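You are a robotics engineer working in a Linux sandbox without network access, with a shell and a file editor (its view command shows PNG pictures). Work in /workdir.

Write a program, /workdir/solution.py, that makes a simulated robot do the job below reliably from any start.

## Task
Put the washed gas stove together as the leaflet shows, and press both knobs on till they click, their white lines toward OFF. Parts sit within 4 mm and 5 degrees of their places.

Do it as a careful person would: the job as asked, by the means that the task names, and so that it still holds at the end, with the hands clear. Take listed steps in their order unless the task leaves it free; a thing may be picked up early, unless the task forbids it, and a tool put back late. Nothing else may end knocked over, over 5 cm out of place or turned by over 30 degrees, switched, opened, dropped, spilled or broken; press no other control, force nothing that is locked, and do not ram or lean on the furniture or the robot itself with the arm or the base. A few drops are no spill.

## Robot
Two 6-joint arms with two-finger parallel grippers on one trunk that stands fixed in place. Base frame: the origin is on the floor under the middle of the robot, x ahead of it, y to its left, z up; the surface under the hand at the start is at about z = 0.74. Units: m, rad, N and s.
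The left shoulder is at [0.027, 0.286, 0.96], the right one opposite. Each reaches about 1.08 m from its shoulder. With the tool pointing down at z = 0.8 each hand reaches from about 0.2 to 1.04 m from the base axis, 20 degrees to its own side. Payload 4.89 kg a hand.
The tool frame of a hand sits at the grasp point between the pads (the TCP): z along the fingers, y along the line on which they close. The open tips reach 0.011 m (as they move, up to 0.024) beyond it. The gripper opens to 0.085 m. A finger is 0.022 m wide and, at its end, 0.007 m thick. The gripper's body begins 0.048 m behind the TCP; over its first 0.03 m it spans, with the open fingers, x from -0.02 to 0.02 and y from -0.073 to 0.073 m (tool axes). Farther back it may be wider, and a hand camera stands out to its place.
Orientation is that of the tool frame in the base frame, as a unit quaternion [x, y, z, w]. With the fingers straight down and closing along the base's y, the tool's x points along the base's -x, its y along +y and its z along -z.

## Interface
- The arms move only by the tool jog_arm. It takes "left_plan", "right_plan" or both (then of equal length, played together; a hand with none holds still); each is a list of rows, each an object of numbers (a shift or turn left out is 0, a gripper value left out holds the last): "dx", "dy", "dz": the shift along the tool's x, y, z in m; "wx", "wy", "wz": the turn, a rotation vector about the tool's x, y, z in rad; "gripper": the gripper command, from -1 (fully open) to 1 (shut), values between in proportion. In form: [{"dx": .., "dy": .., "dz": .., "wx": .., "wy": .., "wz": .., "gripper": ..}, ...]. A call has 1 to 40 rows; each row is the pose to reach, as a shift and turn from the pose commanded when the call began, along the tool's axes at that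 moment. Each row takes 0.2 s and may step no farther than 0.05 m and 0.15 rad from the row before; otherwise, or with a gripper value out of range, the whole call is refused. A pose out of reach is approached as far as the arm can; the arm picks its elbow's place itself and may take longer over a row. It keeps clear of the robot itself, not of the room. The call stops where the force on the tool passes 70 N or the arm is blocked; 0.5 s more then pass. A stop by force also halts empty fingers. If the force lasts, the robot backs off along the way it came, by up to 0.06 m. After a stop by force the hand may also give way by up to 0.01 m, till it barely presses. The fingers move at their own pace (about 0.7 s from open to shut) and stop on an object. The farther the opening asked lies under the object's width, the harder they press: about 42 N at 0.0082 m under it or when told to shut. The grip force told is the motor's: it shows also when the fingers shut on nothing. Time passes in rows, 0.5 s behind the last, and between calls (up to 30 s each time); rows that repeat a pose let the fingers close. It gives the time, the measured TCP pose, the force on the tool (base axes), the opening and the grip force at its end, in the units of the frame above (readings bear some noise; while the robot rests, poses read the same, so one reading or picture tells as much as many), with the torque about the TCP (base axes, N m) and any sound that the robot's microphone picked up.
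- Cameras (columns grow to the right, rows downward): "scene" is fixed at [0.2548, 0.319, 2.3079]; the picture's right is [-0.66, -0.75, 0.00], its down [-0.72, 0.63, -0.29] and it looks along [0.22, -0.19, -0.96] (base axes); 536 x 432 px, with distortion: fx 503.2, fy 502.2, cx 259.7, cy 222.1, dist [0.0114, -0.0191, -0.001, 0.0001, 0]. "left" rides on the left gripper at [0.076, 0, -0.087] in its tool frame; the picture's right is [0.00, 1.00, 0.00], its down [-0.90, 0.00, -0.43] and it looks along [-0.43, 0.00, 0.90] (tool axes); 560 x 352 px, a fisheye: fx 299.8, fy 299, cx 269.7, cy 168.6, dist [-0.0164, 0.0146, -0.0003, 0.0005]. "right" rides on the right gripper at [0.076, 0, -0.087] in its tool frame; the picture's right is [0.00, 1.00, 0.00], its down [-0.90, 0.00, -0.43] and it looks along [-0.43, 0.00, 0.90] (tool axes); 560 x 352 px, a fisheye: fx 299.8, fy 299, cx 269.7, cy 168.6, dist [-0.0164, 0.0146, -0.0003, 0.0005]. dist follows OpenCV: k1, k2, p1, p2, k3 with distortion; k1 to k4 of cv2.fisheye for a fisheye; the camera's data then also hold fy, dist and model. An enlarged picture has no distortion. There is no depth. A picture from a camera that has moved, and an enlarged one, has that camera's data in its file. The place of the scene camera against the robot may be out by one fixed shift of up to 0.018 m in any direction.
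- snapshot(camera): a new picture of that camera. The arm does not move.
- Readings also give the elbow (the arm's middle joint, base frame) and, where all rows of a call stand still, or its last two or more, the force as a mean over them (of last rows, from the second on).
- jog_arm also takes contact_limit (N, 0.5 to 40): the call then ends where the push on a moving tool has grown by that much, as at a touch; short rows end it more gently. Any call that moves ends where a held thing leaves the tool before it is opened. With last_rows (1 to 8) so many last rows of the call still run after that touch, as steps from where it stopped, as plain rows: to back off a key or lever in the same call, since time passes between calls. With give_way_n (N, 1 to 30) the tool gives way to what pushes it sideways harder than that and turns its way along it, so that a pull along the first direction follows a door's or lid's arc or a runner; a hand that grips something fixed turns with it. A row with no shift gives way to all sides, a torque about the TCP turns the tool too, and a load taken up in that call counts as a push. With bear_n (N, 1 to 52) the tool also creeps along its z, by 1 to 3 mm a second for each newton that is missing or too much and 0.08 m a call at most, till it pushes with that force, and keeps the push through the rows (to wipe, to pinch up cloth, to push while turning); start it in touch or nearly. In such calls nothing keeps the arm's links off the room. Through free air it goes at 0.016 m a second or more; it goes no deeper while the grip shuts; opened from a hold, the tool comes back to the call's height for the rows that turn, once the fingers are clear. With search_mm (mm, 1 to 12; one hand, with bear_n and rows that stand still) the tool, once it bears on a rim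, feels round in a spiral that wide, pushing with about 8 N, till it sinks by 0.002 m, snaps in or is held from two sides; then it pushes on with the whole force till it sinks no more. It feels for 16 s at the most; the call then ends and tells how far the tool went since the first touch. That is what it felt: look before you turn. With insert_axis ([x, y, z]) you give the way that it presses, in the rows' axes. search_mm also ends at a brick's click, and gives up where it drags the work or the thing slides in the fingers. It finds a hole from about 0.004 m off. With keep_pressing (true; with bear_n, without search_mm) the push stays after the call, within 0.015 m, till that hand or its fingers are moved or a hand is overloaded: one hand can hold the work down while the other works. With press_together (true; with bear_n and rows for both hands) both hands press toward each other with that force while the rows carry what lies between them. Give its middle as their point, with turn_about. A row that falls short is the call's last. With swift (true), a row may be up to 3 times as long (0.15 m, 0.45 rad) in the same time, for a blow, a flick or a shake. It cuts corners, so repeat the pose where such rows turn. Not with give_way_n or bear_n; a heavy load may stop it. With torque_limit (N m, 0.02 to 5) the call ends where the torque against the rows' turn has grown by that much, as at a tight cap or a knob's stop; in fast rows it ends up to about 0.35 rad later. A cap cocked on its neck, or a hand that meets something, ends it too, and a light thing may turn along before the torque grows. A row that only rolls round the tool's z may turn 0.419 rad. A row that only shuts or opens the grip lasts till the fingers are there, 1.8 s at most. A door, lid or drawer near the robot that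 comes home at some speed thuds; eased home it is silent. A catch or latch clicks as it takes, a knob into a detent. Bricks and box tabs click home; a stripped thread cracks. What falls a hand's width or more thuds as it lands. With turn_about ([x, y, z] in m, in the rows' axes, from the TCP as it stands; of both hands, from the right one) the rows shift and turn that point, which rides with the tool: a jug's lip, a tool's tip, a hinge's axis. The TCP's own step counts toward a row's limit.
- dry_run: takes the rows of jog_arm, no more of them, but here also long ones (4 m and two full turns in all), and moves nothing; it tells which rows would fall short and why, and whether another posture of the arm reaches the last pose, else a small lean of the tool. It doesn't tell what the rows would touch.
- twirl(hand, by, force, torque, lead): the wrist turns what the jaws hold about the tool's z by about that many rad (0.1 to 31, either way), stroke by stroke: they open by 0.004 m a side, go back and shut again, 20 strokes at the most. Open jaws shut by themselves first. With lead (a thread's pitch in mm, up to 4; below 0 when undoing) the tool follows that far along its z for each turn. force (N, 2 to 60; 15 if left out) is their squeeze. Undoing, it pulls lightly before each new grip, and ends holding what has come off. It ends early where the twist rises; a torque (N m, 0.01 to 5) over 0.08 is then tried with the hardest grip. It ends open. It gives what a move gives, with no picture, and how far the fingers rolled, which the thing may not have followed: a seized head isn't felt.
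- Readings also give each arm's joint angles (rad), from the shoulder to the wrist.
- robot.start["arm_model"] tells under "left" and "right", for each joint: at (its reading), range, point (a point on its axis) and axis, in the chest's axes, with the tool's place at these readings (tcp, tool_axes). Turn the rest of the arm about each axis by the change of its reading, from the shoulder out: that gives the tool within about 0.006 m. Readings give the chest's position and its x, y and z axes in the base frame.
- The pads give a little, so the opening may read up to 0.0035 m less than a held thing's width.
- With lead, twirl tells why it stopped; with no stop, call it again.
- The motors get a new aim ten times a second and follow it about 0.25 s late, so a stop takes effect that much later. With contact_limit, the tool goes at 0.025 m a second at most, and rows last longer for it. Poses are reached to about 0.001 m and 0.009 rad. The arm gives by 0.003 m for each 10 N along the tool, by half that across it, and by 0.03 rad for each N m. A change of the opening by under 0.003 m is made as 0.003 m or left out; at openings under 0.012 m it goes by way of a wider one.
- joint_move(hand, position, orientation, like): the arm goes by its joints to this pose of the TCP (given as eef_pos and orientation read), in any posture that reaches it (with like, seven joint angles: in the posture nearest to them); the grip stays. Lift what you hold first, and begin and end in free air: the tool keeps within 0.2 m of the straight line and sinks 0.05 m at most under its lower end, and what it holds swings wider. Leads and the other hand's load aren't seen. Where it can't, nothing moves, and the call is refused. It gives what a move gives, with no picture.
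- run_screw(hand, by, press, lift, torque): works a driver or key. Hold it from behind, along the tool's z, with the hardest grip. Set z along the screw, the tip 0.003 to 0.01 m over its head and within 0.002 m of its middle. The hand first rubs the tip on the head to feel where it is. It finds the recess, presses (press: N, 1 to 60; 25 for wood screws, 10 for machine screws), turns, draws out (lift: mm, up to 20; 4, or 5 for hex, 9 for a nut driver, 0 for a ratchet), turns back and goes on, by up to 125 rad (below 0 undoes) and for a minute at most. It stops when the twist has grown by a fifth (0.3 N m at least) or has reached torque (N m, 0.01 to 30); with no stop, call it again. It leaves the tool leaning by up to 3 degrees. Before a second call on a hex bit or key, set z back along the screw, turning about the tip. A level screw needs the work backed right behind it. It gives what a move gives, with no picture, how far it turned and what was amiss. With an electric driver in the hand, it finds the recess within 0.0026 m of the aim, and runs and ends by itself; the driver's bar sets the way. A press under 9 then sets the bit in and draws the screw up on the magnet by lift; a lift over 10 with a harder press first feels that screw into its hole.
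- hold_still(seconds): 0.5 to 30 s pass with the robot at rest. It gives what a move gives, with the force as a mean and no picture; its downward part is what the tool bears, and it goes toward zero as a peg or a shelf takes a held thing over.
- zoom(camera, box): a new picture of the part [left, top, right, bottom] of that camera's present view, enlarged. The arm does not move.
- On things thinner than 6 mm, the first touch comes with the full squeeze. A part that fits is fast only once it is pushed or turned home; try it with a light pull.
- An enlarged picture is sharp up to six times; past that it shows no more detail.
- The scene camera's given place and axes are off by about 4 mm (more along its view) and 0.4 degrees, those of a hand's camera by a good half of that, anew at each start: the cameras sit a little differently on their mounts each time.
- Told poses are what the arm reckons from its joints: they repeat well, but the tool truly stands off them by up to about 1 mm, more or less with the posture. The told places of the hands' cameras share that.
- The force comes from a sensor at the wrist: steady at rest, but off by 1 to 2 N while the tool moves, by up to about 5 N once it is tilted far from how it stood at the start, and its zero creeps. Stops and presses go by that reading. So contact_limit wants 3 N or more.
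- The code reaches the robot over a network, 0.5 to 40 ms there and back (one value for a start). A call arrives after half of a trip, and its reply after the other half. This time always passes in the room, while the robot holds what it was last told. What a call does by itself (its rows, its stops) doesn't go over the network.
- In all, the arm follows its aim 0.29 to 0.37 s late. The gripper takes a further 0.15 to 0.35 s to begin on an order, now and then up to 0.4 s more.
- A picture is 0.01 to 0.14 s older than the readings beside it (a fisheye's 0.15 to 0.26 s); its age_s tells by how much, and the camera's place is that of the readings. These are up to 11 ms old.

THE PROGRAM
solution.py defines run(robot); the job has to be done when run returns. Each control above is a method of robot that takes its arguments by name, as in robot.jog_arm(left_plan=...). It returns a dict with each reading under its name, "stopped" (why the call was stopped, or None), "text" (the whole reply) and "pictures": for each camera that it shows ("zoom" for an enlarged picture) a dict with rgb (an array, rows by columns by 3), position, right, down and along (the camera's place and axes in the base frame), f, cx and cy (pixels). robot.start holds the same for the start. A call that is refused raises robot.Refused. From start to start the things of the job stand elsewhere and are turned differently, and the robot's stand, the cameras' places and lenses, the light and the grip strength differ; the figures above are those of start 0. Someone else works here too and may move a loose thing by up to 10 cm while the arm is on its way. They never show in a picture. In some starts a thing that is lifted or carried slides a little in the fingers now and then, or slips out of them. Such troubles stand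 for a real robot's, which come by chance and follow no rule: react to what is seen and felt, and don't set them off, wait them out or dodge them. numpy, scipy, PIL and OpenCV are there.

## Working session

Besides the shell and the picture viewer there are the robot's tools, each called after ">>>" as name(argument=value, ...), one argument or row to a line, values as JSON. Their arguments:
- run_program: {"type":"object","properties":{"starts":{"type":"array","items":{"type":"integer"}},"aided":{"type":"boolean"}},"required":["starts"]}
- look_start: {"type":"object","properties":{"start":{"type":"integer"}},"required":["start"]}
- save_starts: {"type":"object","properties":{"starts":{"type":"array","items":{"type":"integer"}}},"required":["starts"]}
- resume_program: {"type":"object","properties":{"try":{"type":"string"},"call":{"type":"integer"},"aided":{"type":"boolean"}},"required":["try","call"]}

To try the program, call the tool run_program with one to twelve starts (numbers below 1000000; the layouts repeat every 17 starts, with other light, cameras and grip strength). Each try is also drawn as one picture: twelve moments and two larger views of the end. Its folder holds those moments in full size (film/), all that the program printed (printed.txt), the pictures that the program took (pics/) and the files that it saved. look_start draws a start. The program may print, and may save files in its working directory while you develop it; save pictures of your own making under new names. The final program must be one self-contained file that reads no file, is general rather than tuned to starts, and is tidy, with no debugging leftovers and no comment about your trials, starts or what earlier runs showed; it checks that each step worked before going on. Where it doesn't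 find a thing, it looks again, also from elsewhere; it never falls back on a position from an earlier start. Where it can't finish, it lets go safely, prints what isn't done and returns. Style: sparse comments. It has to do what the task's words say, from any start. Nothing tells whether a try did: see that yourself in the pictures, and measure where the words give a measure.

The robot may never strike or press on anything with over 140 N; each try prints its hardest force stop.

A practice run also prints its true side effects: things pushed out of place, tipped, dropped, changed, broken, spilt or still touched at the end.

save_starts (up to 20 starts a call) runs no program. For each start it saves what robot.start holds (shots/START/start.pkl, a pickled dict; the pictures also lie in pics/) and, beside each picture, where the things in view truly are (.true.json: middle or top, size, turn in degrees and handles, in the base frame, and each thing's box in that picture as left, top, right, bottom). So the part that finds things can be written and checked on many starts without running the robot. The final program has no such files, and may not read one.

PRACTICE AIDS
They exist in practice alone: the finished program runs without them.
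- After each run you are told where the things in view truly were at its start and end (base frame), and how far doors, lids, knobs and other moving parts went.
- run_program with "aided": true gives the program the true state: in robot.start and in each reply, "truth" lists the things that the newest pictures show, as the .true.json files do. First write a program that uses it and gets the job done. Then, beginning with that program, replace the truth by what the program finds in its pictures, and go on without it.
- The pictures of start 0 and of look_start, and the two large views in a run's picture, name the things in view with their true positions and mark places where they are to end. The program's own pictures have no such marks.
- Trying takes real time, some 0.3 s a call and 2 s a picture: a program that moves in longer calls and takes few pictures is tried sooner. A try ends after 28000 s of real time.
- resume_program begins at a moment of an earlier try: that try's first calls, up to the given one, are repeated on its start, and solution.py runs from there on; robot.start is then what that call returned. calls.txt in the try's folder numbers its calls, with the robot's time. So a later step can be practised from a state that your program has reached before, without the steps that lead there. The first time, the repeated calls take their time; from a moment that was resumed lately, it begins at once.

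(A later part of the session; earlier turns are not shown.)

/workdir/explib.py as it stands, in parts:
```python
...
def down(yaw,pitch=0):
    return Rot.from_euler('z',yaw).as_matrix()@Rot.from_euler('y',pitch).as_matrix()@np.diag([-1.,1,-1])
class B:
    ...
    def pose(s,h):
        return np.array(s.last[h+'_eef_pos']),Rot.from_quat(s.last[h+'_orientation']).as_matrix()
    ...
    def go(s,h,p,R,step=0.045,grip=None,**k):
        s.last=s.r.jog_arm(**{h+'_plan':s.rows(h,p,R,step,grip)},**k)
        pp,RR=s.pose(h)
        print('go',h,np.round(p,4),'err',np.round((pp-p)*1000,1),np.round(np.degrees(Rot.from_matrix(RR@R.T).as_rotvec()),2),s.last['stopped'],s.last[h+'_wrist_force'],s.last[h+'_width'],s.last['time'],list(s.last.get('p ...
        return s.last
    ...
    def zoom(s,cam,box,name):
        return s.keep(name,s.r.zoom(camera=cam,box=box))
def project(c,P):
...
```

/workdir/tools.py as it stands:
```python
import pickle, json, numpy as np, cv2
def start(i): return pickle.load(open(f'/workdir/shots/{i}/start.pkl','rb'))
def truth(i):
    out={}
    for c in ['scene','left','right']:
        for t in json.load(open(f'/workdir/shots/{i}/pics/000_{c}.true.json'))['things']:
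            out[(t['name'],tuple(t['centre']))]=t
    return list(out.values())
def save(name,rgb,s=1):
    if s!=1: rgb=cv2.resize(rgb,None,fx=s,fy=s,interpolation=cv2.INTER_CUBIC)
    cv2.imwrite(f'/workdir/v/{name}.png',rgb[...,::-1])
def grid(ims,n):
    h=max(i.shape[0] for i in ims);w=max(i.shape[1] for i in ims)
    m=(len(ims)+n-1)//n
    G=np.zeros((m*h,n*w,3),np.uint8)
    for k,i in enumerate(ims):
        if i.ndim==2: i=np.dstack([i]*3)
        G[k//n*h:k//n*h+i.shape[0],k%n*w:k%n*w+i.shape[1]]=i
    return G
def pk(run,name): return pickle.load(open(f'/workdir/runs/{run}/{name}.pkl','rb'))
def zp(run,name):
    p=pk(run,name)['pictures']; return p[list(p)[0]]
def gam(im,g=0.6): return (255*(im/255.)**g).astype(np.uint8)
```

View /workdir/v/a.png

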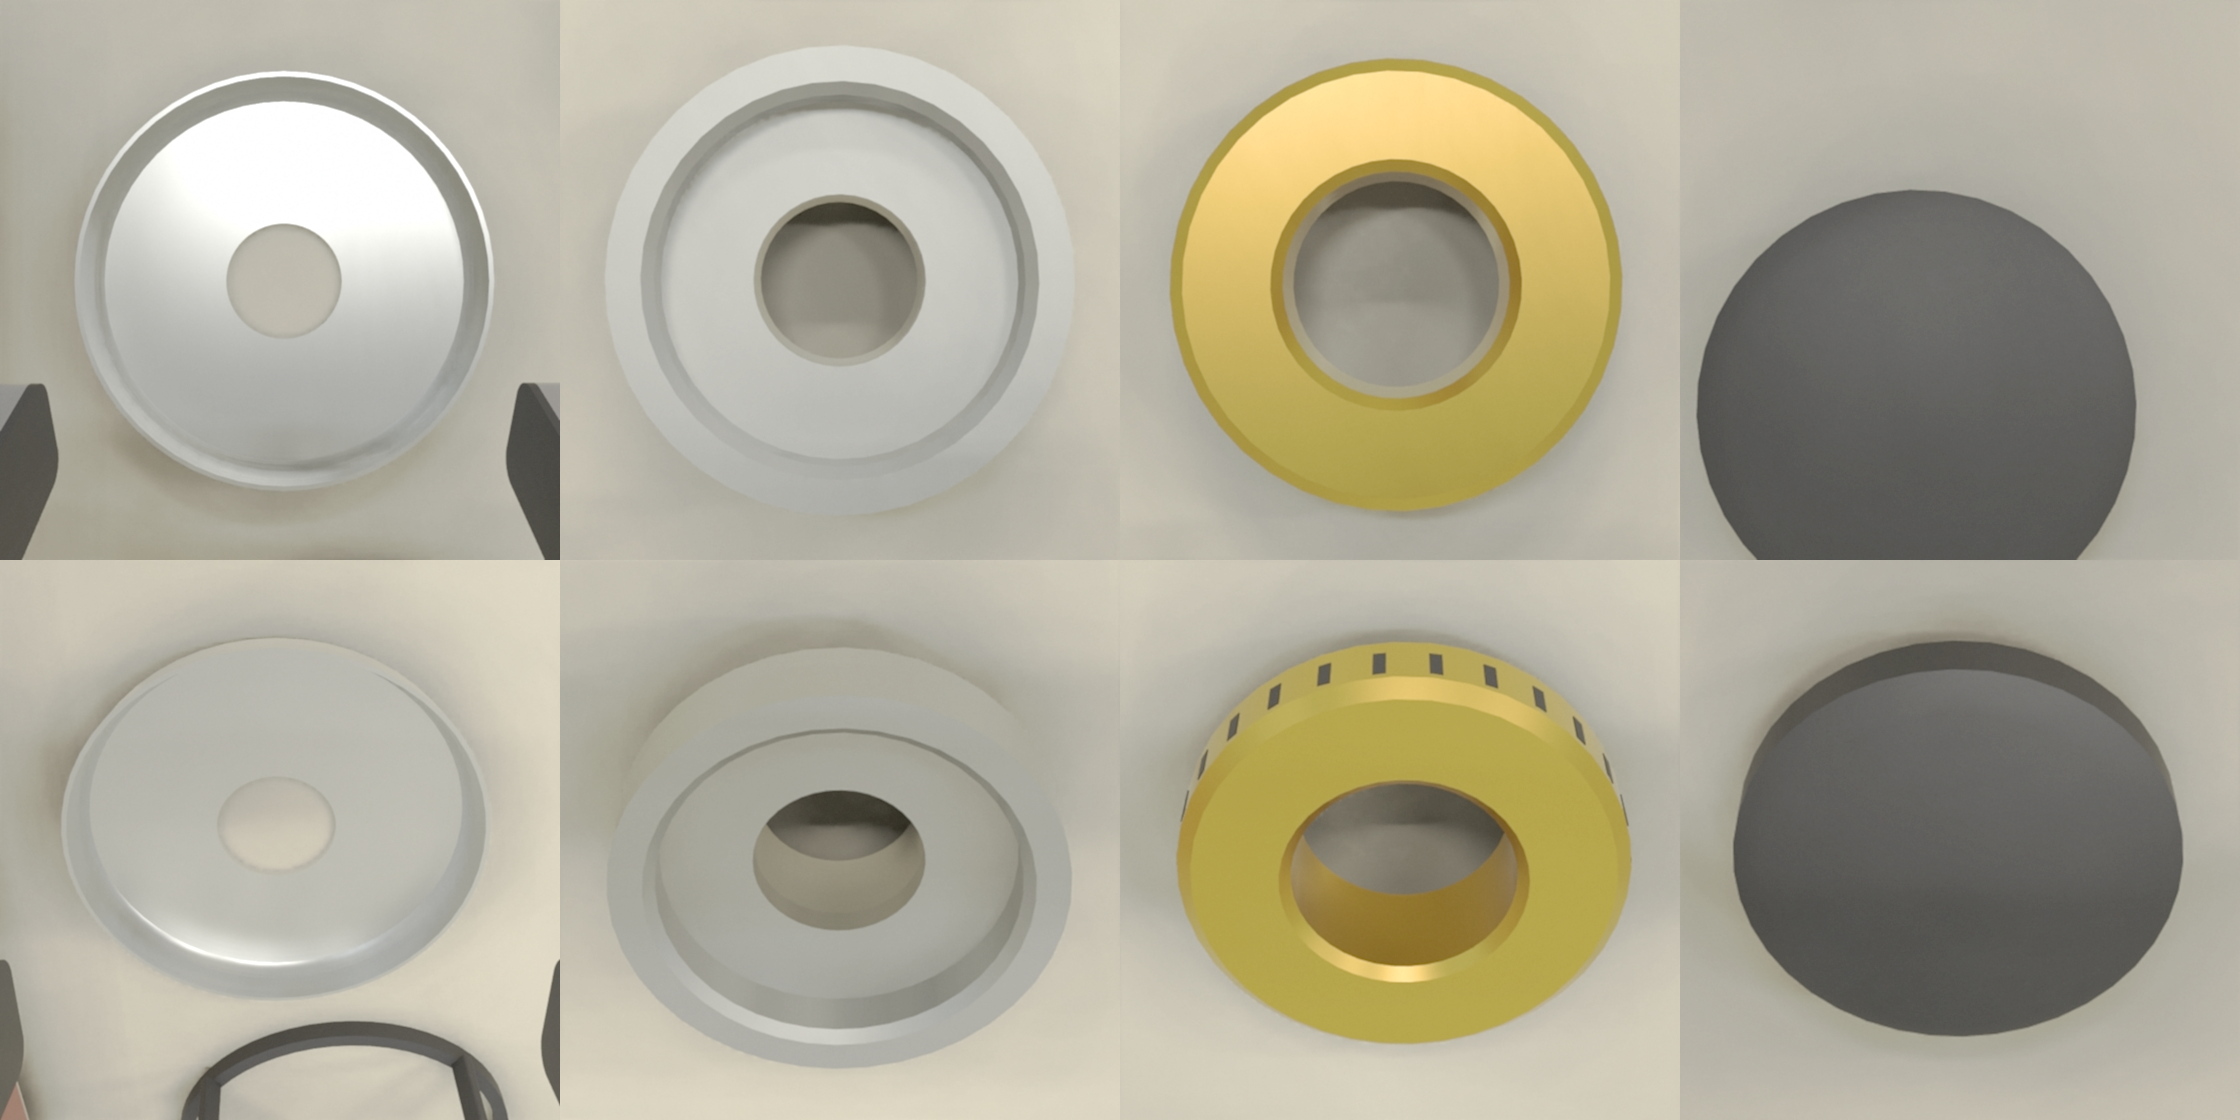

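View /workdir/v/c.png

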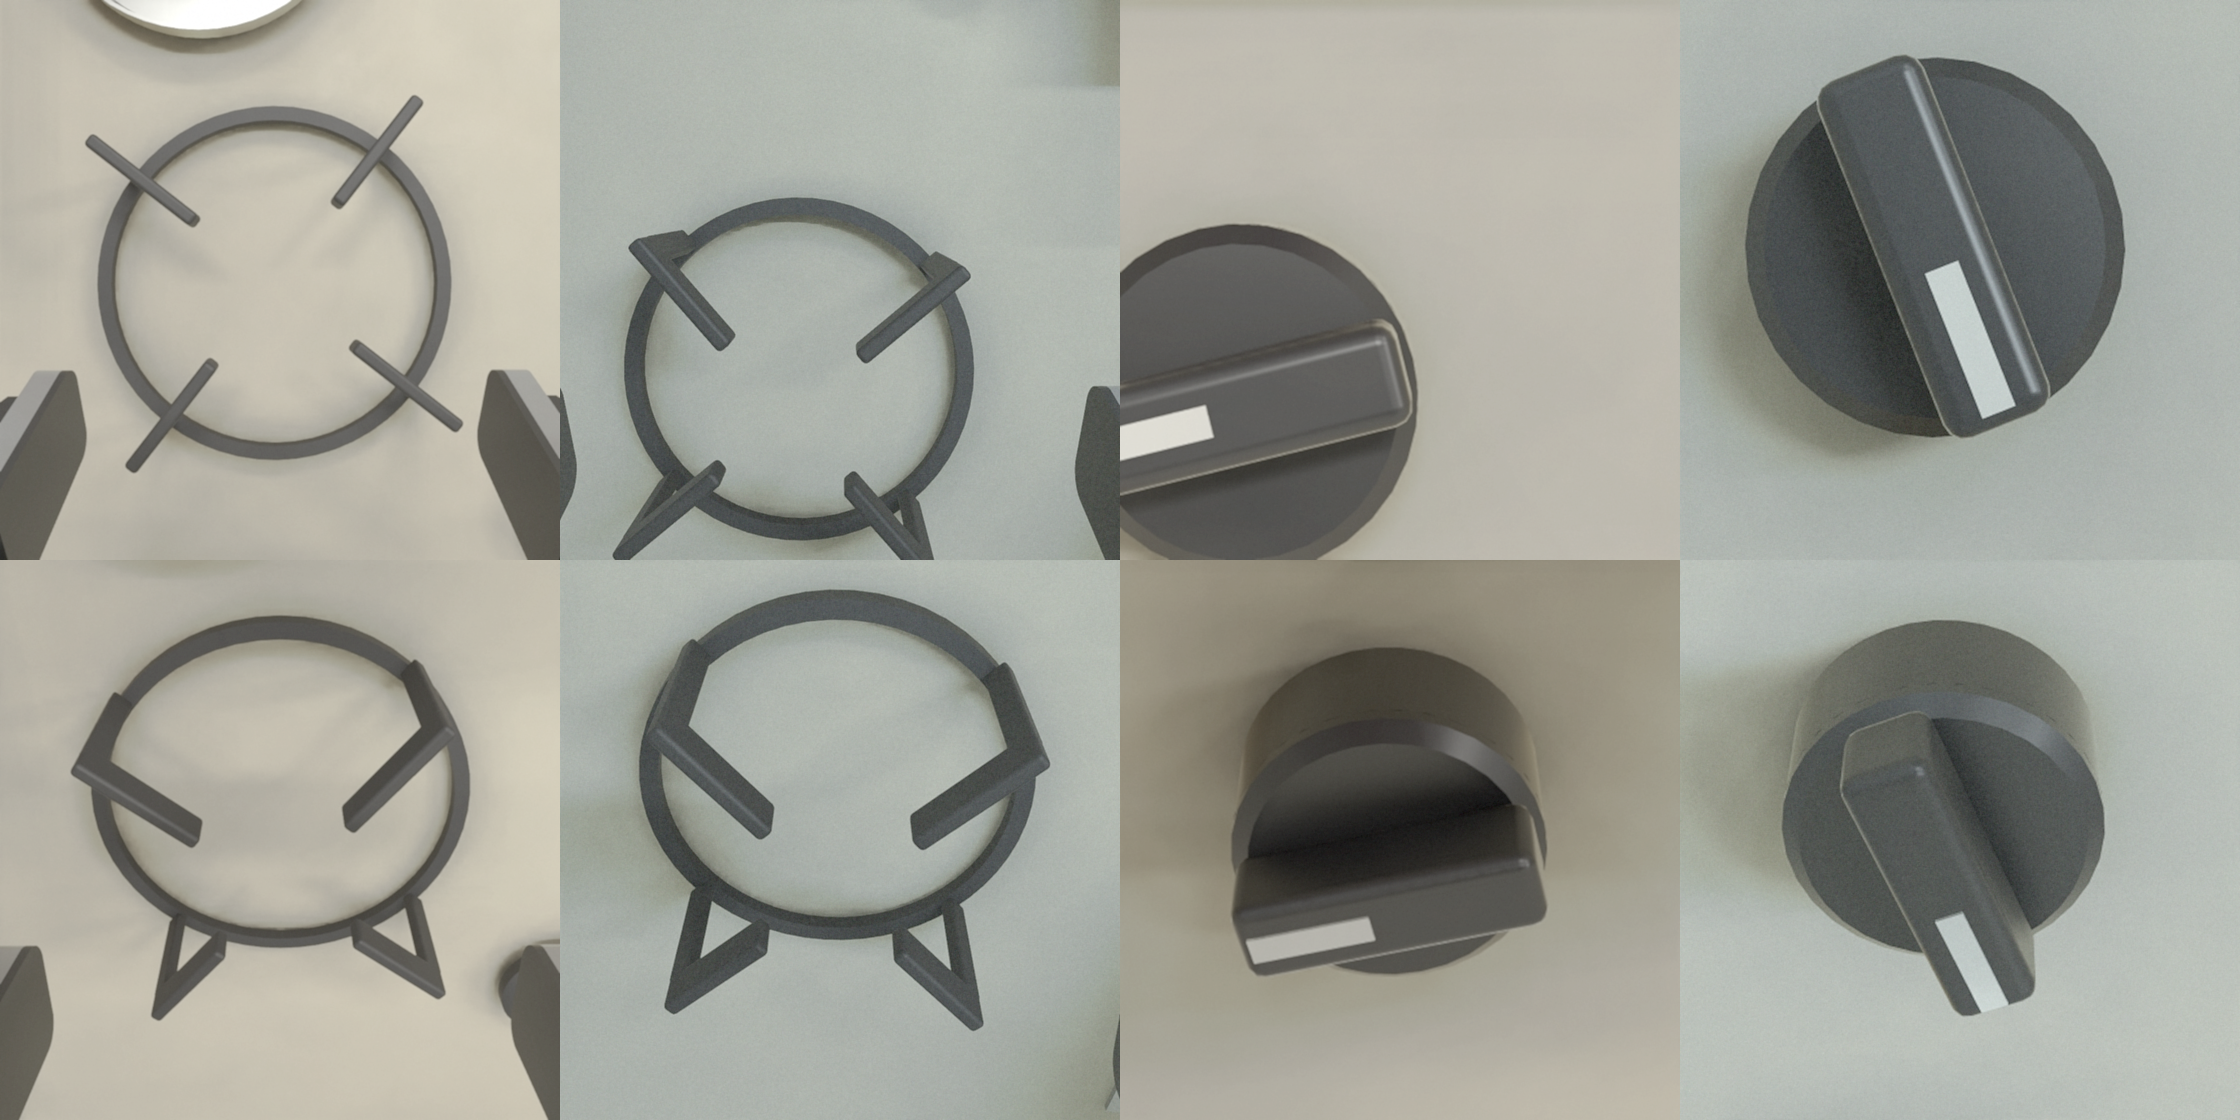

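View /workdir/v/d.png

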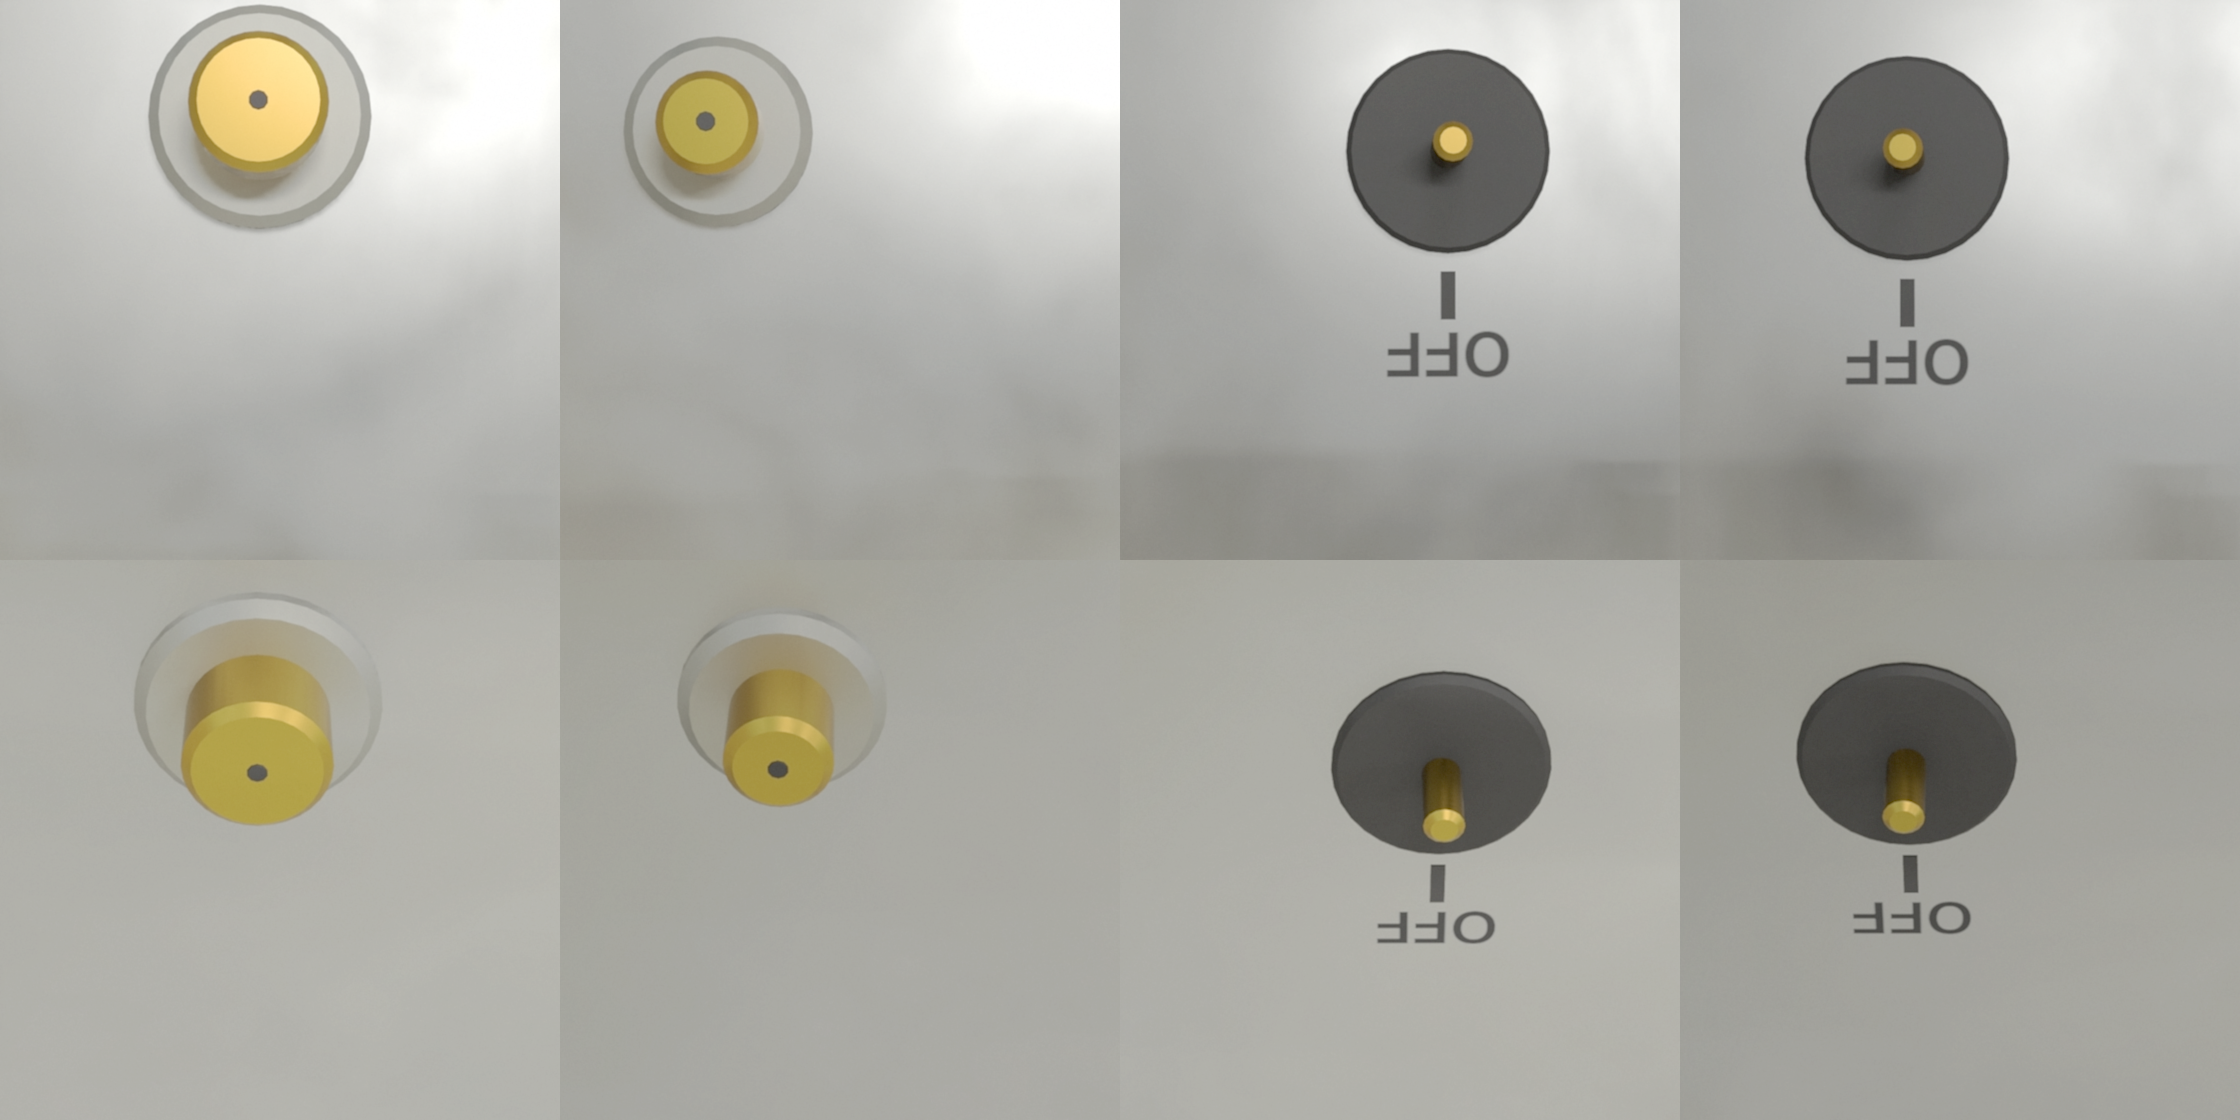

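View /workdir/v/b.png

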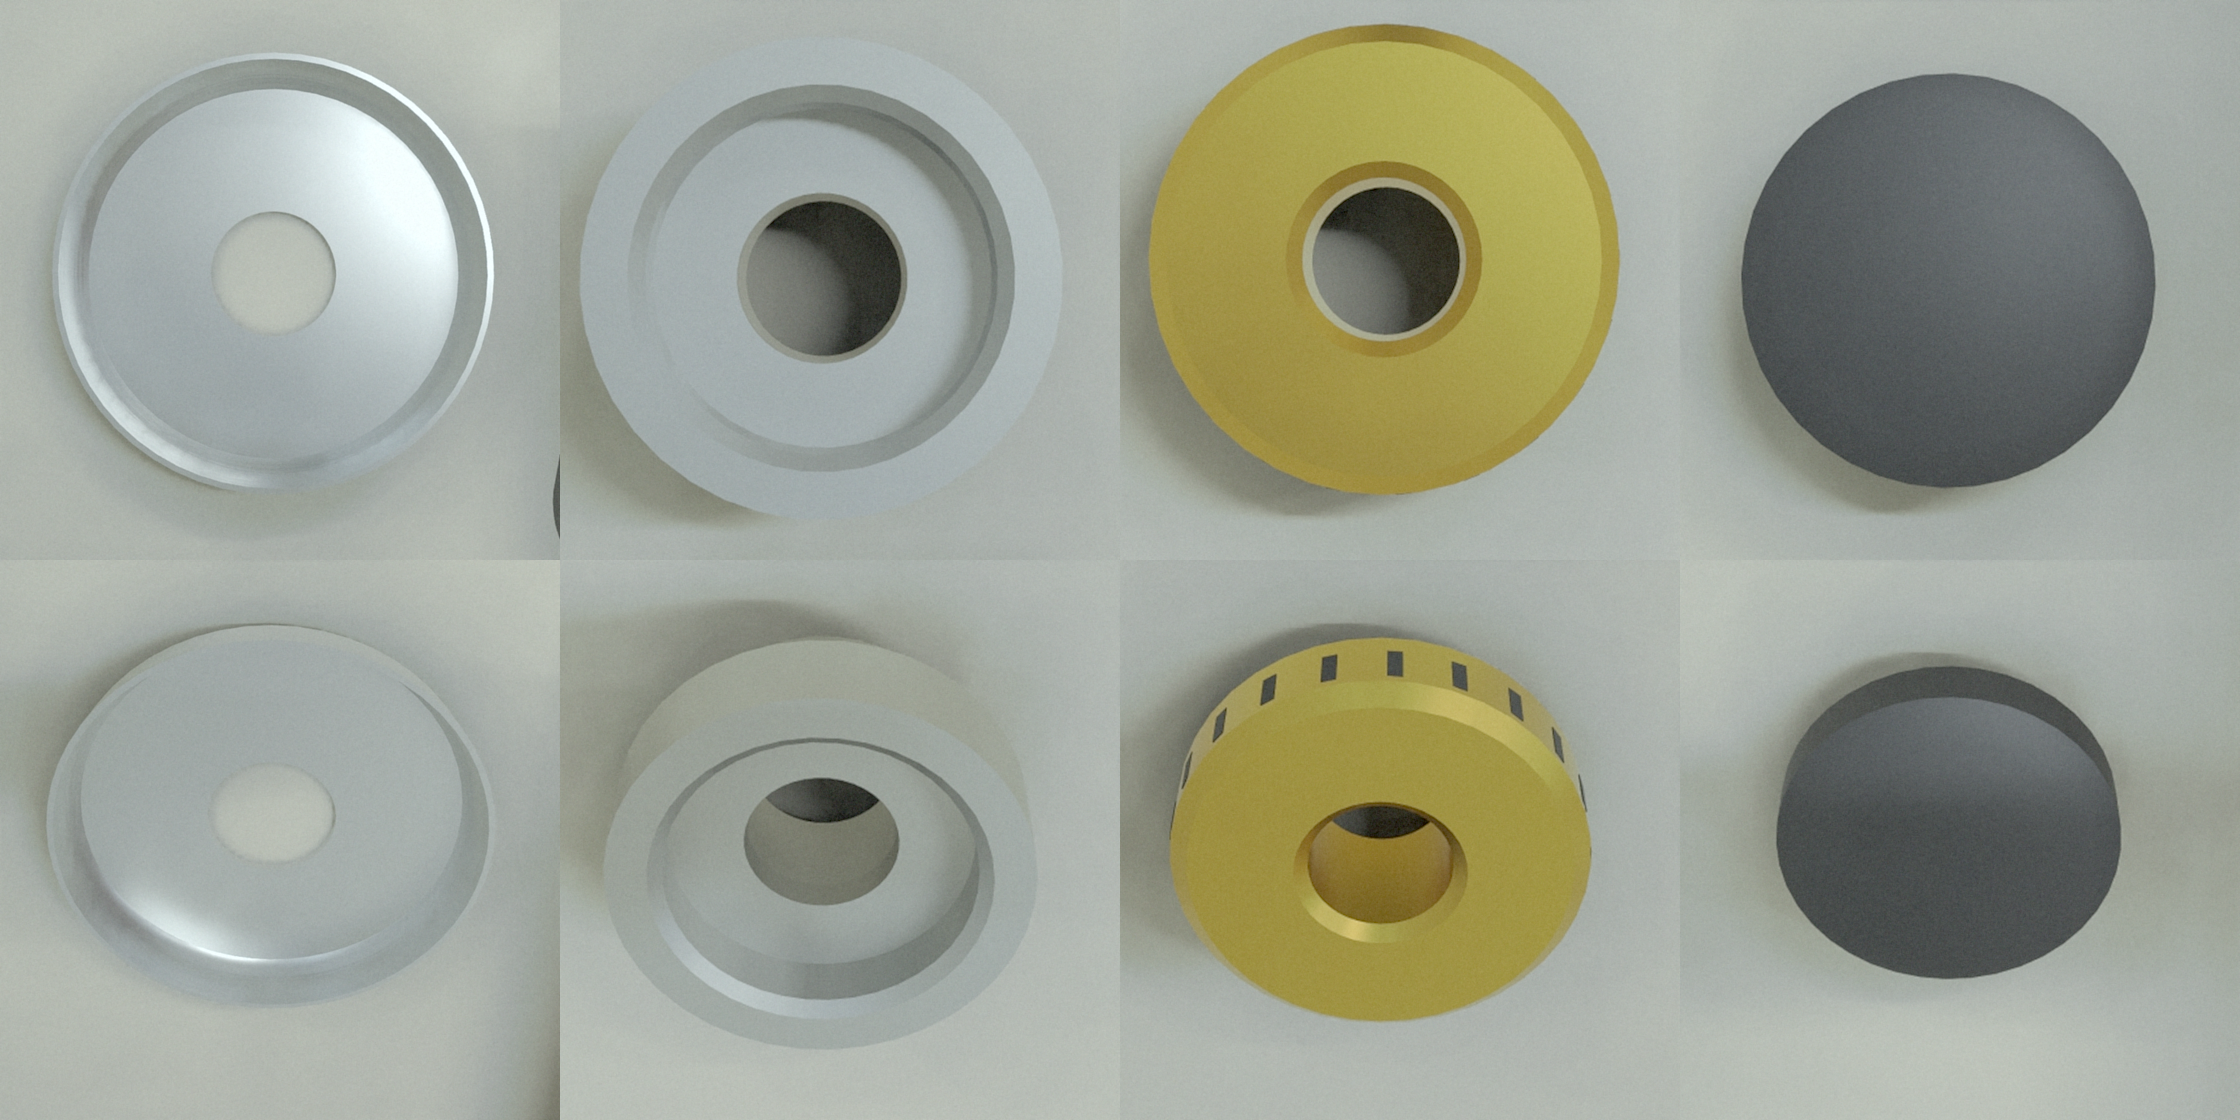

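View /workdir/runs/003_start4/film.png

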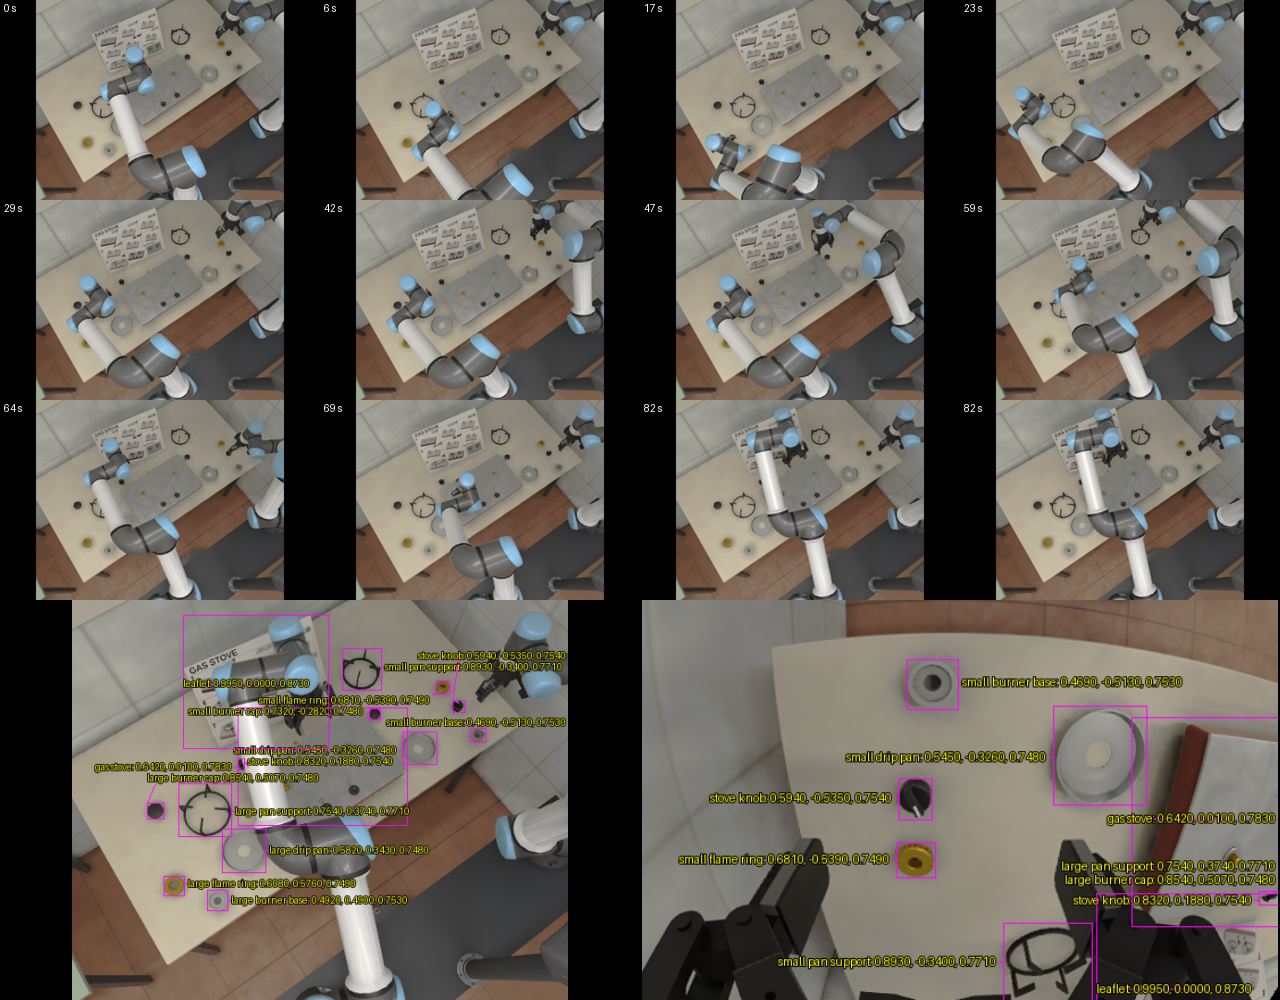

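```bash
cd /workdir; python3 -c "
from tools import *
r='003_start4'
save('a',grid([zp(r,'stove_all')['rgb'],zp(r,'stove_snap')['rgb']],2))
print(pk(r,'stove_snap')['truth'])
"; head -c 1500 runs/003_start4/printed.txt
```

```text
[{'name': 'gas stove', 'centre': [0.642, 0.01, 0.783], 'size': [0.464, 0.297, 0.086], 'yaw': -90.0, 'tilt': 0, 'foot_top_z': [0.74, 0.826]}, {'name': 'large drip pan', 'centre': [0.582, 0.343, 0.748], 'size': [0.136, 0.136, 0.016], 'yaw': 90.0, 'tilt': 0, 'foot_top_z': [0.74, 0.756]}, {'name': 'large burner base', 'centre': [0.492, 0.49, 0.753], 'size': [0.06, 0.06, 0.026], 'yaw': -172.0, 'tilt': 0, 'foot_top_z': [0.74, 0.766]}, {'name': 'large flame ring', 'centre': [0.608, 0.576, 0.749], 'size': [0.06, 0.06, 0.018], 'yaw': 93.0, 'tilt': 0, 'foot_top_z': [0.74, 0.758]}, {'name': 'large burner cap', 'centre': [0.854, 0.507, 0.748], 'size': [0.052, 0.052, 0.016], 'yaw': 92.0, 'tilt': 0, 'foot_top_z': [0.74, 0.756]}, {'name': 'large pan support', 'centre': [0.754, 0.374, 0.771], 'size': [0.151, 0.151, 0.063], 'yaw': 97.0, 'tilt': 0, 'foot_top_z': [0.74, 0.803]}, {'name': 'small drip pan', 'centre': [0.545, -0.326, 0.748], 'size': [0.112, 0.112, 0.016], 'yaw': -52.0, 'tilt': 0, 'foot_top_z': [0.74, 0.756]}, {'name': 'small burner base', 'centre': [0.469, -0.513, 0.753], 'size': [0.046, 0.046, 0.026], 'yaw': -177.0, 'tilt': 0, 'foot_top_z': [0.74, 0.766]}, {'name': 'small flame ring', 'centre': [0.681, -0.539, 0.749], 'size': [0.046, 0.046, 0.018], 'yaw': 108.0, 'tilt': 0, 'foot_top_z': [0.74, 0.758]}, {'name': 'small burner cap', 'centre': [0.732, -0.282, 0.748], 'size': [0.038, 0.038, 0.016], 'yaw': -154.0, 'tilt': 0, 'foot_top_z': [0.74, 0.756]}, {'name': 'small pan support', 'centre': [0.893, -0.34, 0.771], 'size': [0.127, 0.127, 0.063], 'yaw':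 176.0, 'tilt': 0, 'foot_top_z': [0.74, 0.803]}, {'name': 'stove knob', 'centre': [0.832, 0.188, 0.754], 'size': [0.036, 0.036, 0.029], 'yaw': -166.0, 'tilt': 0, 'foot_top_z': [0.74, 0.769]}, {'name': 'stove knob', 'centre': [0.594, -0.535, 0.754], 'size': [0.036, 0.036, 0.029], 'yaw': -68.0, 'tilt': 0, 'foot_top_z': [0.74, 0.769]}, {'name': 'leaflet', 'centre': [0.995, 0.0, 0.873], 'size': [0.42, 0.193, 0.265], 'yaw': -98.0, 'tilt': 0, 'foot_top_z': [0.74, 1.005]}]
go left [0.6133 0.343  0.8568] err [-0.8  0.3 -0.4] [-0.34  0.04  0.08] None [-0.7, -0.4, 0.6] 0.0853 2.1 []
go left [0.528  0.343  0.8796] err [ 1.1 -0.9 -0.3] [0.46 0.1  0.04] None [0.2, 0.0, 0.1] 0.0853 4.6 []
go left [0.5291 0.3421 0.95  ] err [0.2 1.  0.1] [-0.23 -0.11  0.  ] None [0.1, 0.3, -0.3] 0.0853 5.7 []
go left [0.5233 0.49   0.8118] err [-0.3 -0.2  0.3] [-0.05 -0.09 -0.22] None [-0.7, 0.1, 0.6] 0.0853 8.2 []
go left [0.4667 0.49   0.8437] err [ 0.1 -0.4  0.3] [ 0.24  0.21 -0.1 ] None [0.5, 0.3, -0.4] 0.0853 10.8 []
go left [0.4668 0.4896 0.95  ] err [-0.6  0.   0.1] [ 0.   -0.11  0.11] None [0.3, -0.2, -0.2] 0.0853 12.0 []
go left [0.6393 0.576  0.8078] err [-0.5  1.2  0.2] [-0.17 -0.09  0.27] None [-1.0, 0.1, 0.8] 0.0853 14.8 []
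go left [0.5827 0.576  0.8397] err [-0.2 -0.6 -0.5] [ 0.01  0.21 -0.11] None [0.4, 0.4, -0.2] 0.0853 17.3 []
go left [0.5825 0.5754 0.95  ] err [ 0.4 -0.1  0.2] [-0.23 -0.11 -0.11] None [-0.1, 0.5, -0.1] 0.0853 18.6 []
go left [0.8853 0.507  0.8068] err [-17.5   4.8   6.6] [ 0.22 -1.49 -0.05] None [-0.5, 0.3, 0.7] 0.0853 21.1 []
go left [0.8287 0.507  0.8387] err [-0.1  0.1 -0.6] [-0.13 -0.02  0.22] None [0.1, 0.2, 0.0] 0.0853 22.9 []
go left [0.8286 0.5071 0.95  ] err [-0.4 -0.8  0.8] [ 0.23 -0.23  0.11] None [0.3, -0.2, 0.2] 0.0853 24.2 []
go left [0.7853 0.374  0.8798] err [-0.5  0.2  0.2] [ 0.04  0.15 -0.36] None [-0.9, 0.4, 0.8] 0.0853 25.8 []
go left [0.7    0.374  0.9026] err [ 0.2 -0.2  0.1] [-0.12  0.1   0.1 ] None [0.3, 0.2, -
```

View /workdir/v/a.png

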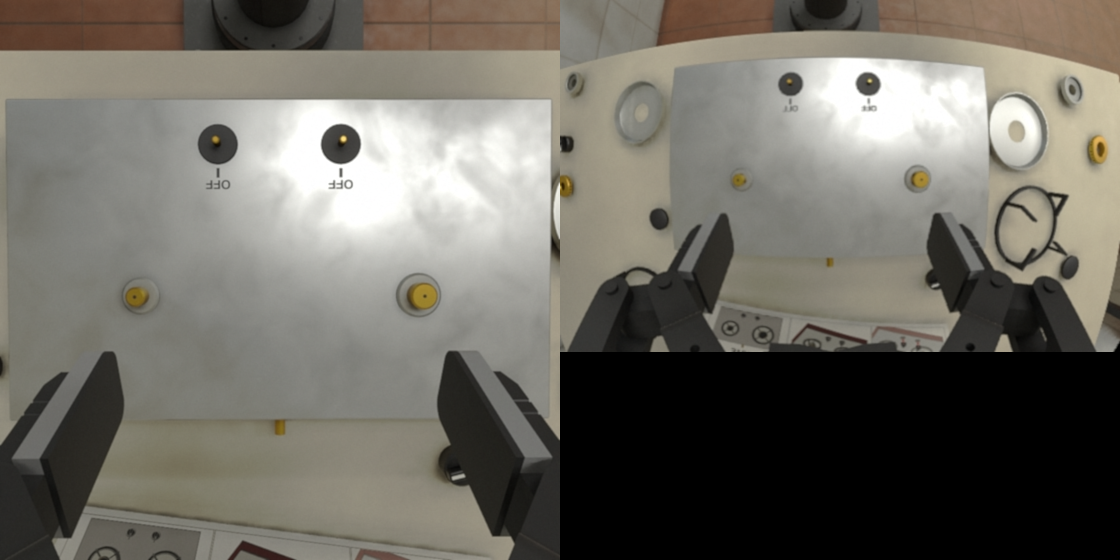

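```bash
cd /workdir; cat > ortho.py <<'E'
from tools import *
from explib import project
def ortho(c,z,x0,x1,y0,y1,res):
    xs=np.arange(x1,x0,-res); ys=np.arange(y1,y0,-res)
    X,Y=np.meshgrid(xs,ys,indexing='ij')
    uv=project(c,np.stack([X,Y,np.full_like(X,z)],-1)).astype(np.float32)
    return cv2.remap(c['rgb'],uv[...,0],uv[...,1],cv2.INTER_LINEAR)
if __name__=='__main__':
    ims=[]
    for i in range(17):
        o=gam(ortho(start(i)['pictures']['scene'],0.74,0.2,1.4,-1.1,1.1,0.005)).copy()
        for y in np.arange(-1,1.01,0.2): cv2.line(o,(int((1.1-y)/.005),0),(int((1.1-y)/.005),8),(255,0,0))
        for x in np.arange(0.4,1.31,0.2): cv2.line(o,(0,int((1.4-x)/.005)),(8,int((1.4-x)/.005)),(255,0,0))
        cv2.putText(o,str(i),(10,25),0,0.7,(255,255,0),2)
        ims.append(o)
    save('a',grid(ims,4))
    for i in range(17):
        T=truth(i); s=[t for t in T if t['name']=='gas stove'][0]
        a=np.radians(s['yaw']); ex=np.array([np.cos(a),np.sin(a)]); ey=np.array([-ex[1],ex[0]])
        c=np.array(s['centre'][:2])
        F=dict(L=c-0.115*ex+0.019*ey,S=c+0.115*ex+0.019*ey,k1=c-0.052*ex-0.11*ey,k2=c+0.052*ex-0.11*ey)
        d=lambda p:(np.hypot(p[0]-.06,p[1]-.42),np.hypot(p[0]-.06,p[1]+.42))
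        print(i,' '.join(f'{k}:{d(p)[0]:.2f}/{d(p)[1]:.2f}' for k,p in F.items()),'| far:',[(t['name'],round(min(d(t['centre'])),3)) for t in T if min(d(t['centre']))>0.87 and t['name']!='leaflet'])
E
python3 ortho.py | sed 's/np.float64//g'
cat explib.py > solution.py; cat >> solution.py <<'E'
def run(robot):
    b=B(robot); h='left'
    R=down(0)
    b.go(h,[0.72,0.62,0.85],R)
    rng=np.random.default_rng(0)
    def jog(rows,**k):
        b.last=robot.jog_arm(left_plan=rows,**k); return b.last
    p0,R0=b.pose(h); cmd=p0.copy()
    for s in [0.02,0.02,0.02,0.005,0.005,0.005,0.001,0.001,0.001,0.0004,0.0004,0.0004,0.0004,0,0,0]:
        d=rng.normal(size=3); d*=s/np.linalg.norm(d)
        cmd=cmd+R0@d
        jog([dict(dx=d[0],dy=d[1],dz=d[2])])
        p,Rm=b.pose(h)
        print(s,np.round(R0@d*1000,2),np.round((p-cmd)*1000,2),b.last['left_orientation'],b.last['time'],b.last['left_wrist_force'])
    r=robot.hold_still(seconds=1); print(r['text']); b.last=r
    for g in [-1,-0.75,-0.5,-0.25,0,0.25,0.5,0.75,0.9,1]:
        b.go(h,[0.72,0.62,0.775],R,grip=g)
        jog([dict(gripper=g)])
        w=b.last['left_width']
        b.zoom(h,[140,150,400,352],f'fing{g}')
        jog([dict(dz=0.01),dict(dz=0.02),dict(dz=0.03)],contact_limit=4)
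        print('TOUCH',g,w,b.last['left_eef_pos'],b.last['left_wrist_force'],b.last['stopped'],b.last['time'])
        if g==1: print(b.last['text'])
        jog([dict(),dict()])
        print('   then',b.last['left_eef_pos'],b.last['left_wrist_force'])
    b.go(h,[0.72,0.62,0.85],R)
    r=robot.dry_run(left_plan=[dict(dx=-0.3)]); print(r)
E
```

```text
0 L:0.68/0.84 S:0.81/0.71 k1:0.60/0.70 k2:0.67/0.63 | far: [('large burner cap', (0.931)), ('stove knob', (0.886))]
1 L:0.93/0.86 S:0.76/0.65 k1:0.81/0.86 k2:0.72/0.77 | far: []
2 L:0.57/0.85 S:0.67/0.68 k1:0.48/0.72 k2:0.53/0.64 | far: []
3 L:0.71/0.93 S:0.82/0.80 k1:0.62/0.79 k2:0.68/0.72 | far: [('stove knob', (0.888))]
4 L:0.67/0.81 S:0.80/0.68 k1:0.59/0.67 k2:0.66/0.60 | far: []
5 L:0.69/0.78 S:0.88/0.98 k1:0.82/0.77 k2:0.90/0.87 | far: [('small burner cap', (0.882)), ('small pan support', (0.884))]
6 L:0.76/0.79 S:0.91/0.69 k1:0.70/0.64 k2:0.77/0.59 | far: []
7 L:0.64/0.76 S:0.84/0.95 k1:0.76/0.74 k2:0.85/0.83 | far: [('stove knob', (0.902))]
8 L:0.67/0.81 S:0.80/0.68 k1:0.60/0.67 k2:0.67/0.61 | far: [('small flame ring', (0.874))]
9 L:0.69/0.78 S:0.83/0.66 k1:0.62/0.64 k2:0.70/0.57 | far: [('large flame ring', (0.901)), ('large burner cap', (0.873))]
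10 L:0.80/0.92 S:0.91/0.80 k1:0.71/0.78 k2:0.77/0.72 | far: [('large flame ring', (0.928)), ('large burner cap', (0.906))]
11 L:0.69/0.91 S:0.79/0.76 k1:0.59/0.77 k2:0.65/0.70 | far: [('large burner cap', (0.904)), ('small burner cap', (0.913))]
12 L:0.77/0.86 S:0.90/0.75 k1:0.70/0.71 k2:0.76/0.66 | far: [('stove knob', (0.945))]
13 L:0.54/0.78 S:0.68/0.62 k1:0.47/0.64 k2:0.55/0.57 | far: [('stove knob', (0.879))]
14 L:0.63/0.78 S:0.77/0.65 k1:0.56/0.64 k2:0.64/0.57 | far: []
15 L:0.69/0.86 S:0.80/0.72 k1:0.61/0.73 k2:0.66/0.65 | far: [('large pan support', (0.915))]
16 L:0.70/0.75 S:0.91/0.94 k1:0.83/0.74 k2:0.91/0.83 | far: [('large flame ring', (0.932)), ('small flame ring', (0.979)), ('stove knob', (0.918))]
```

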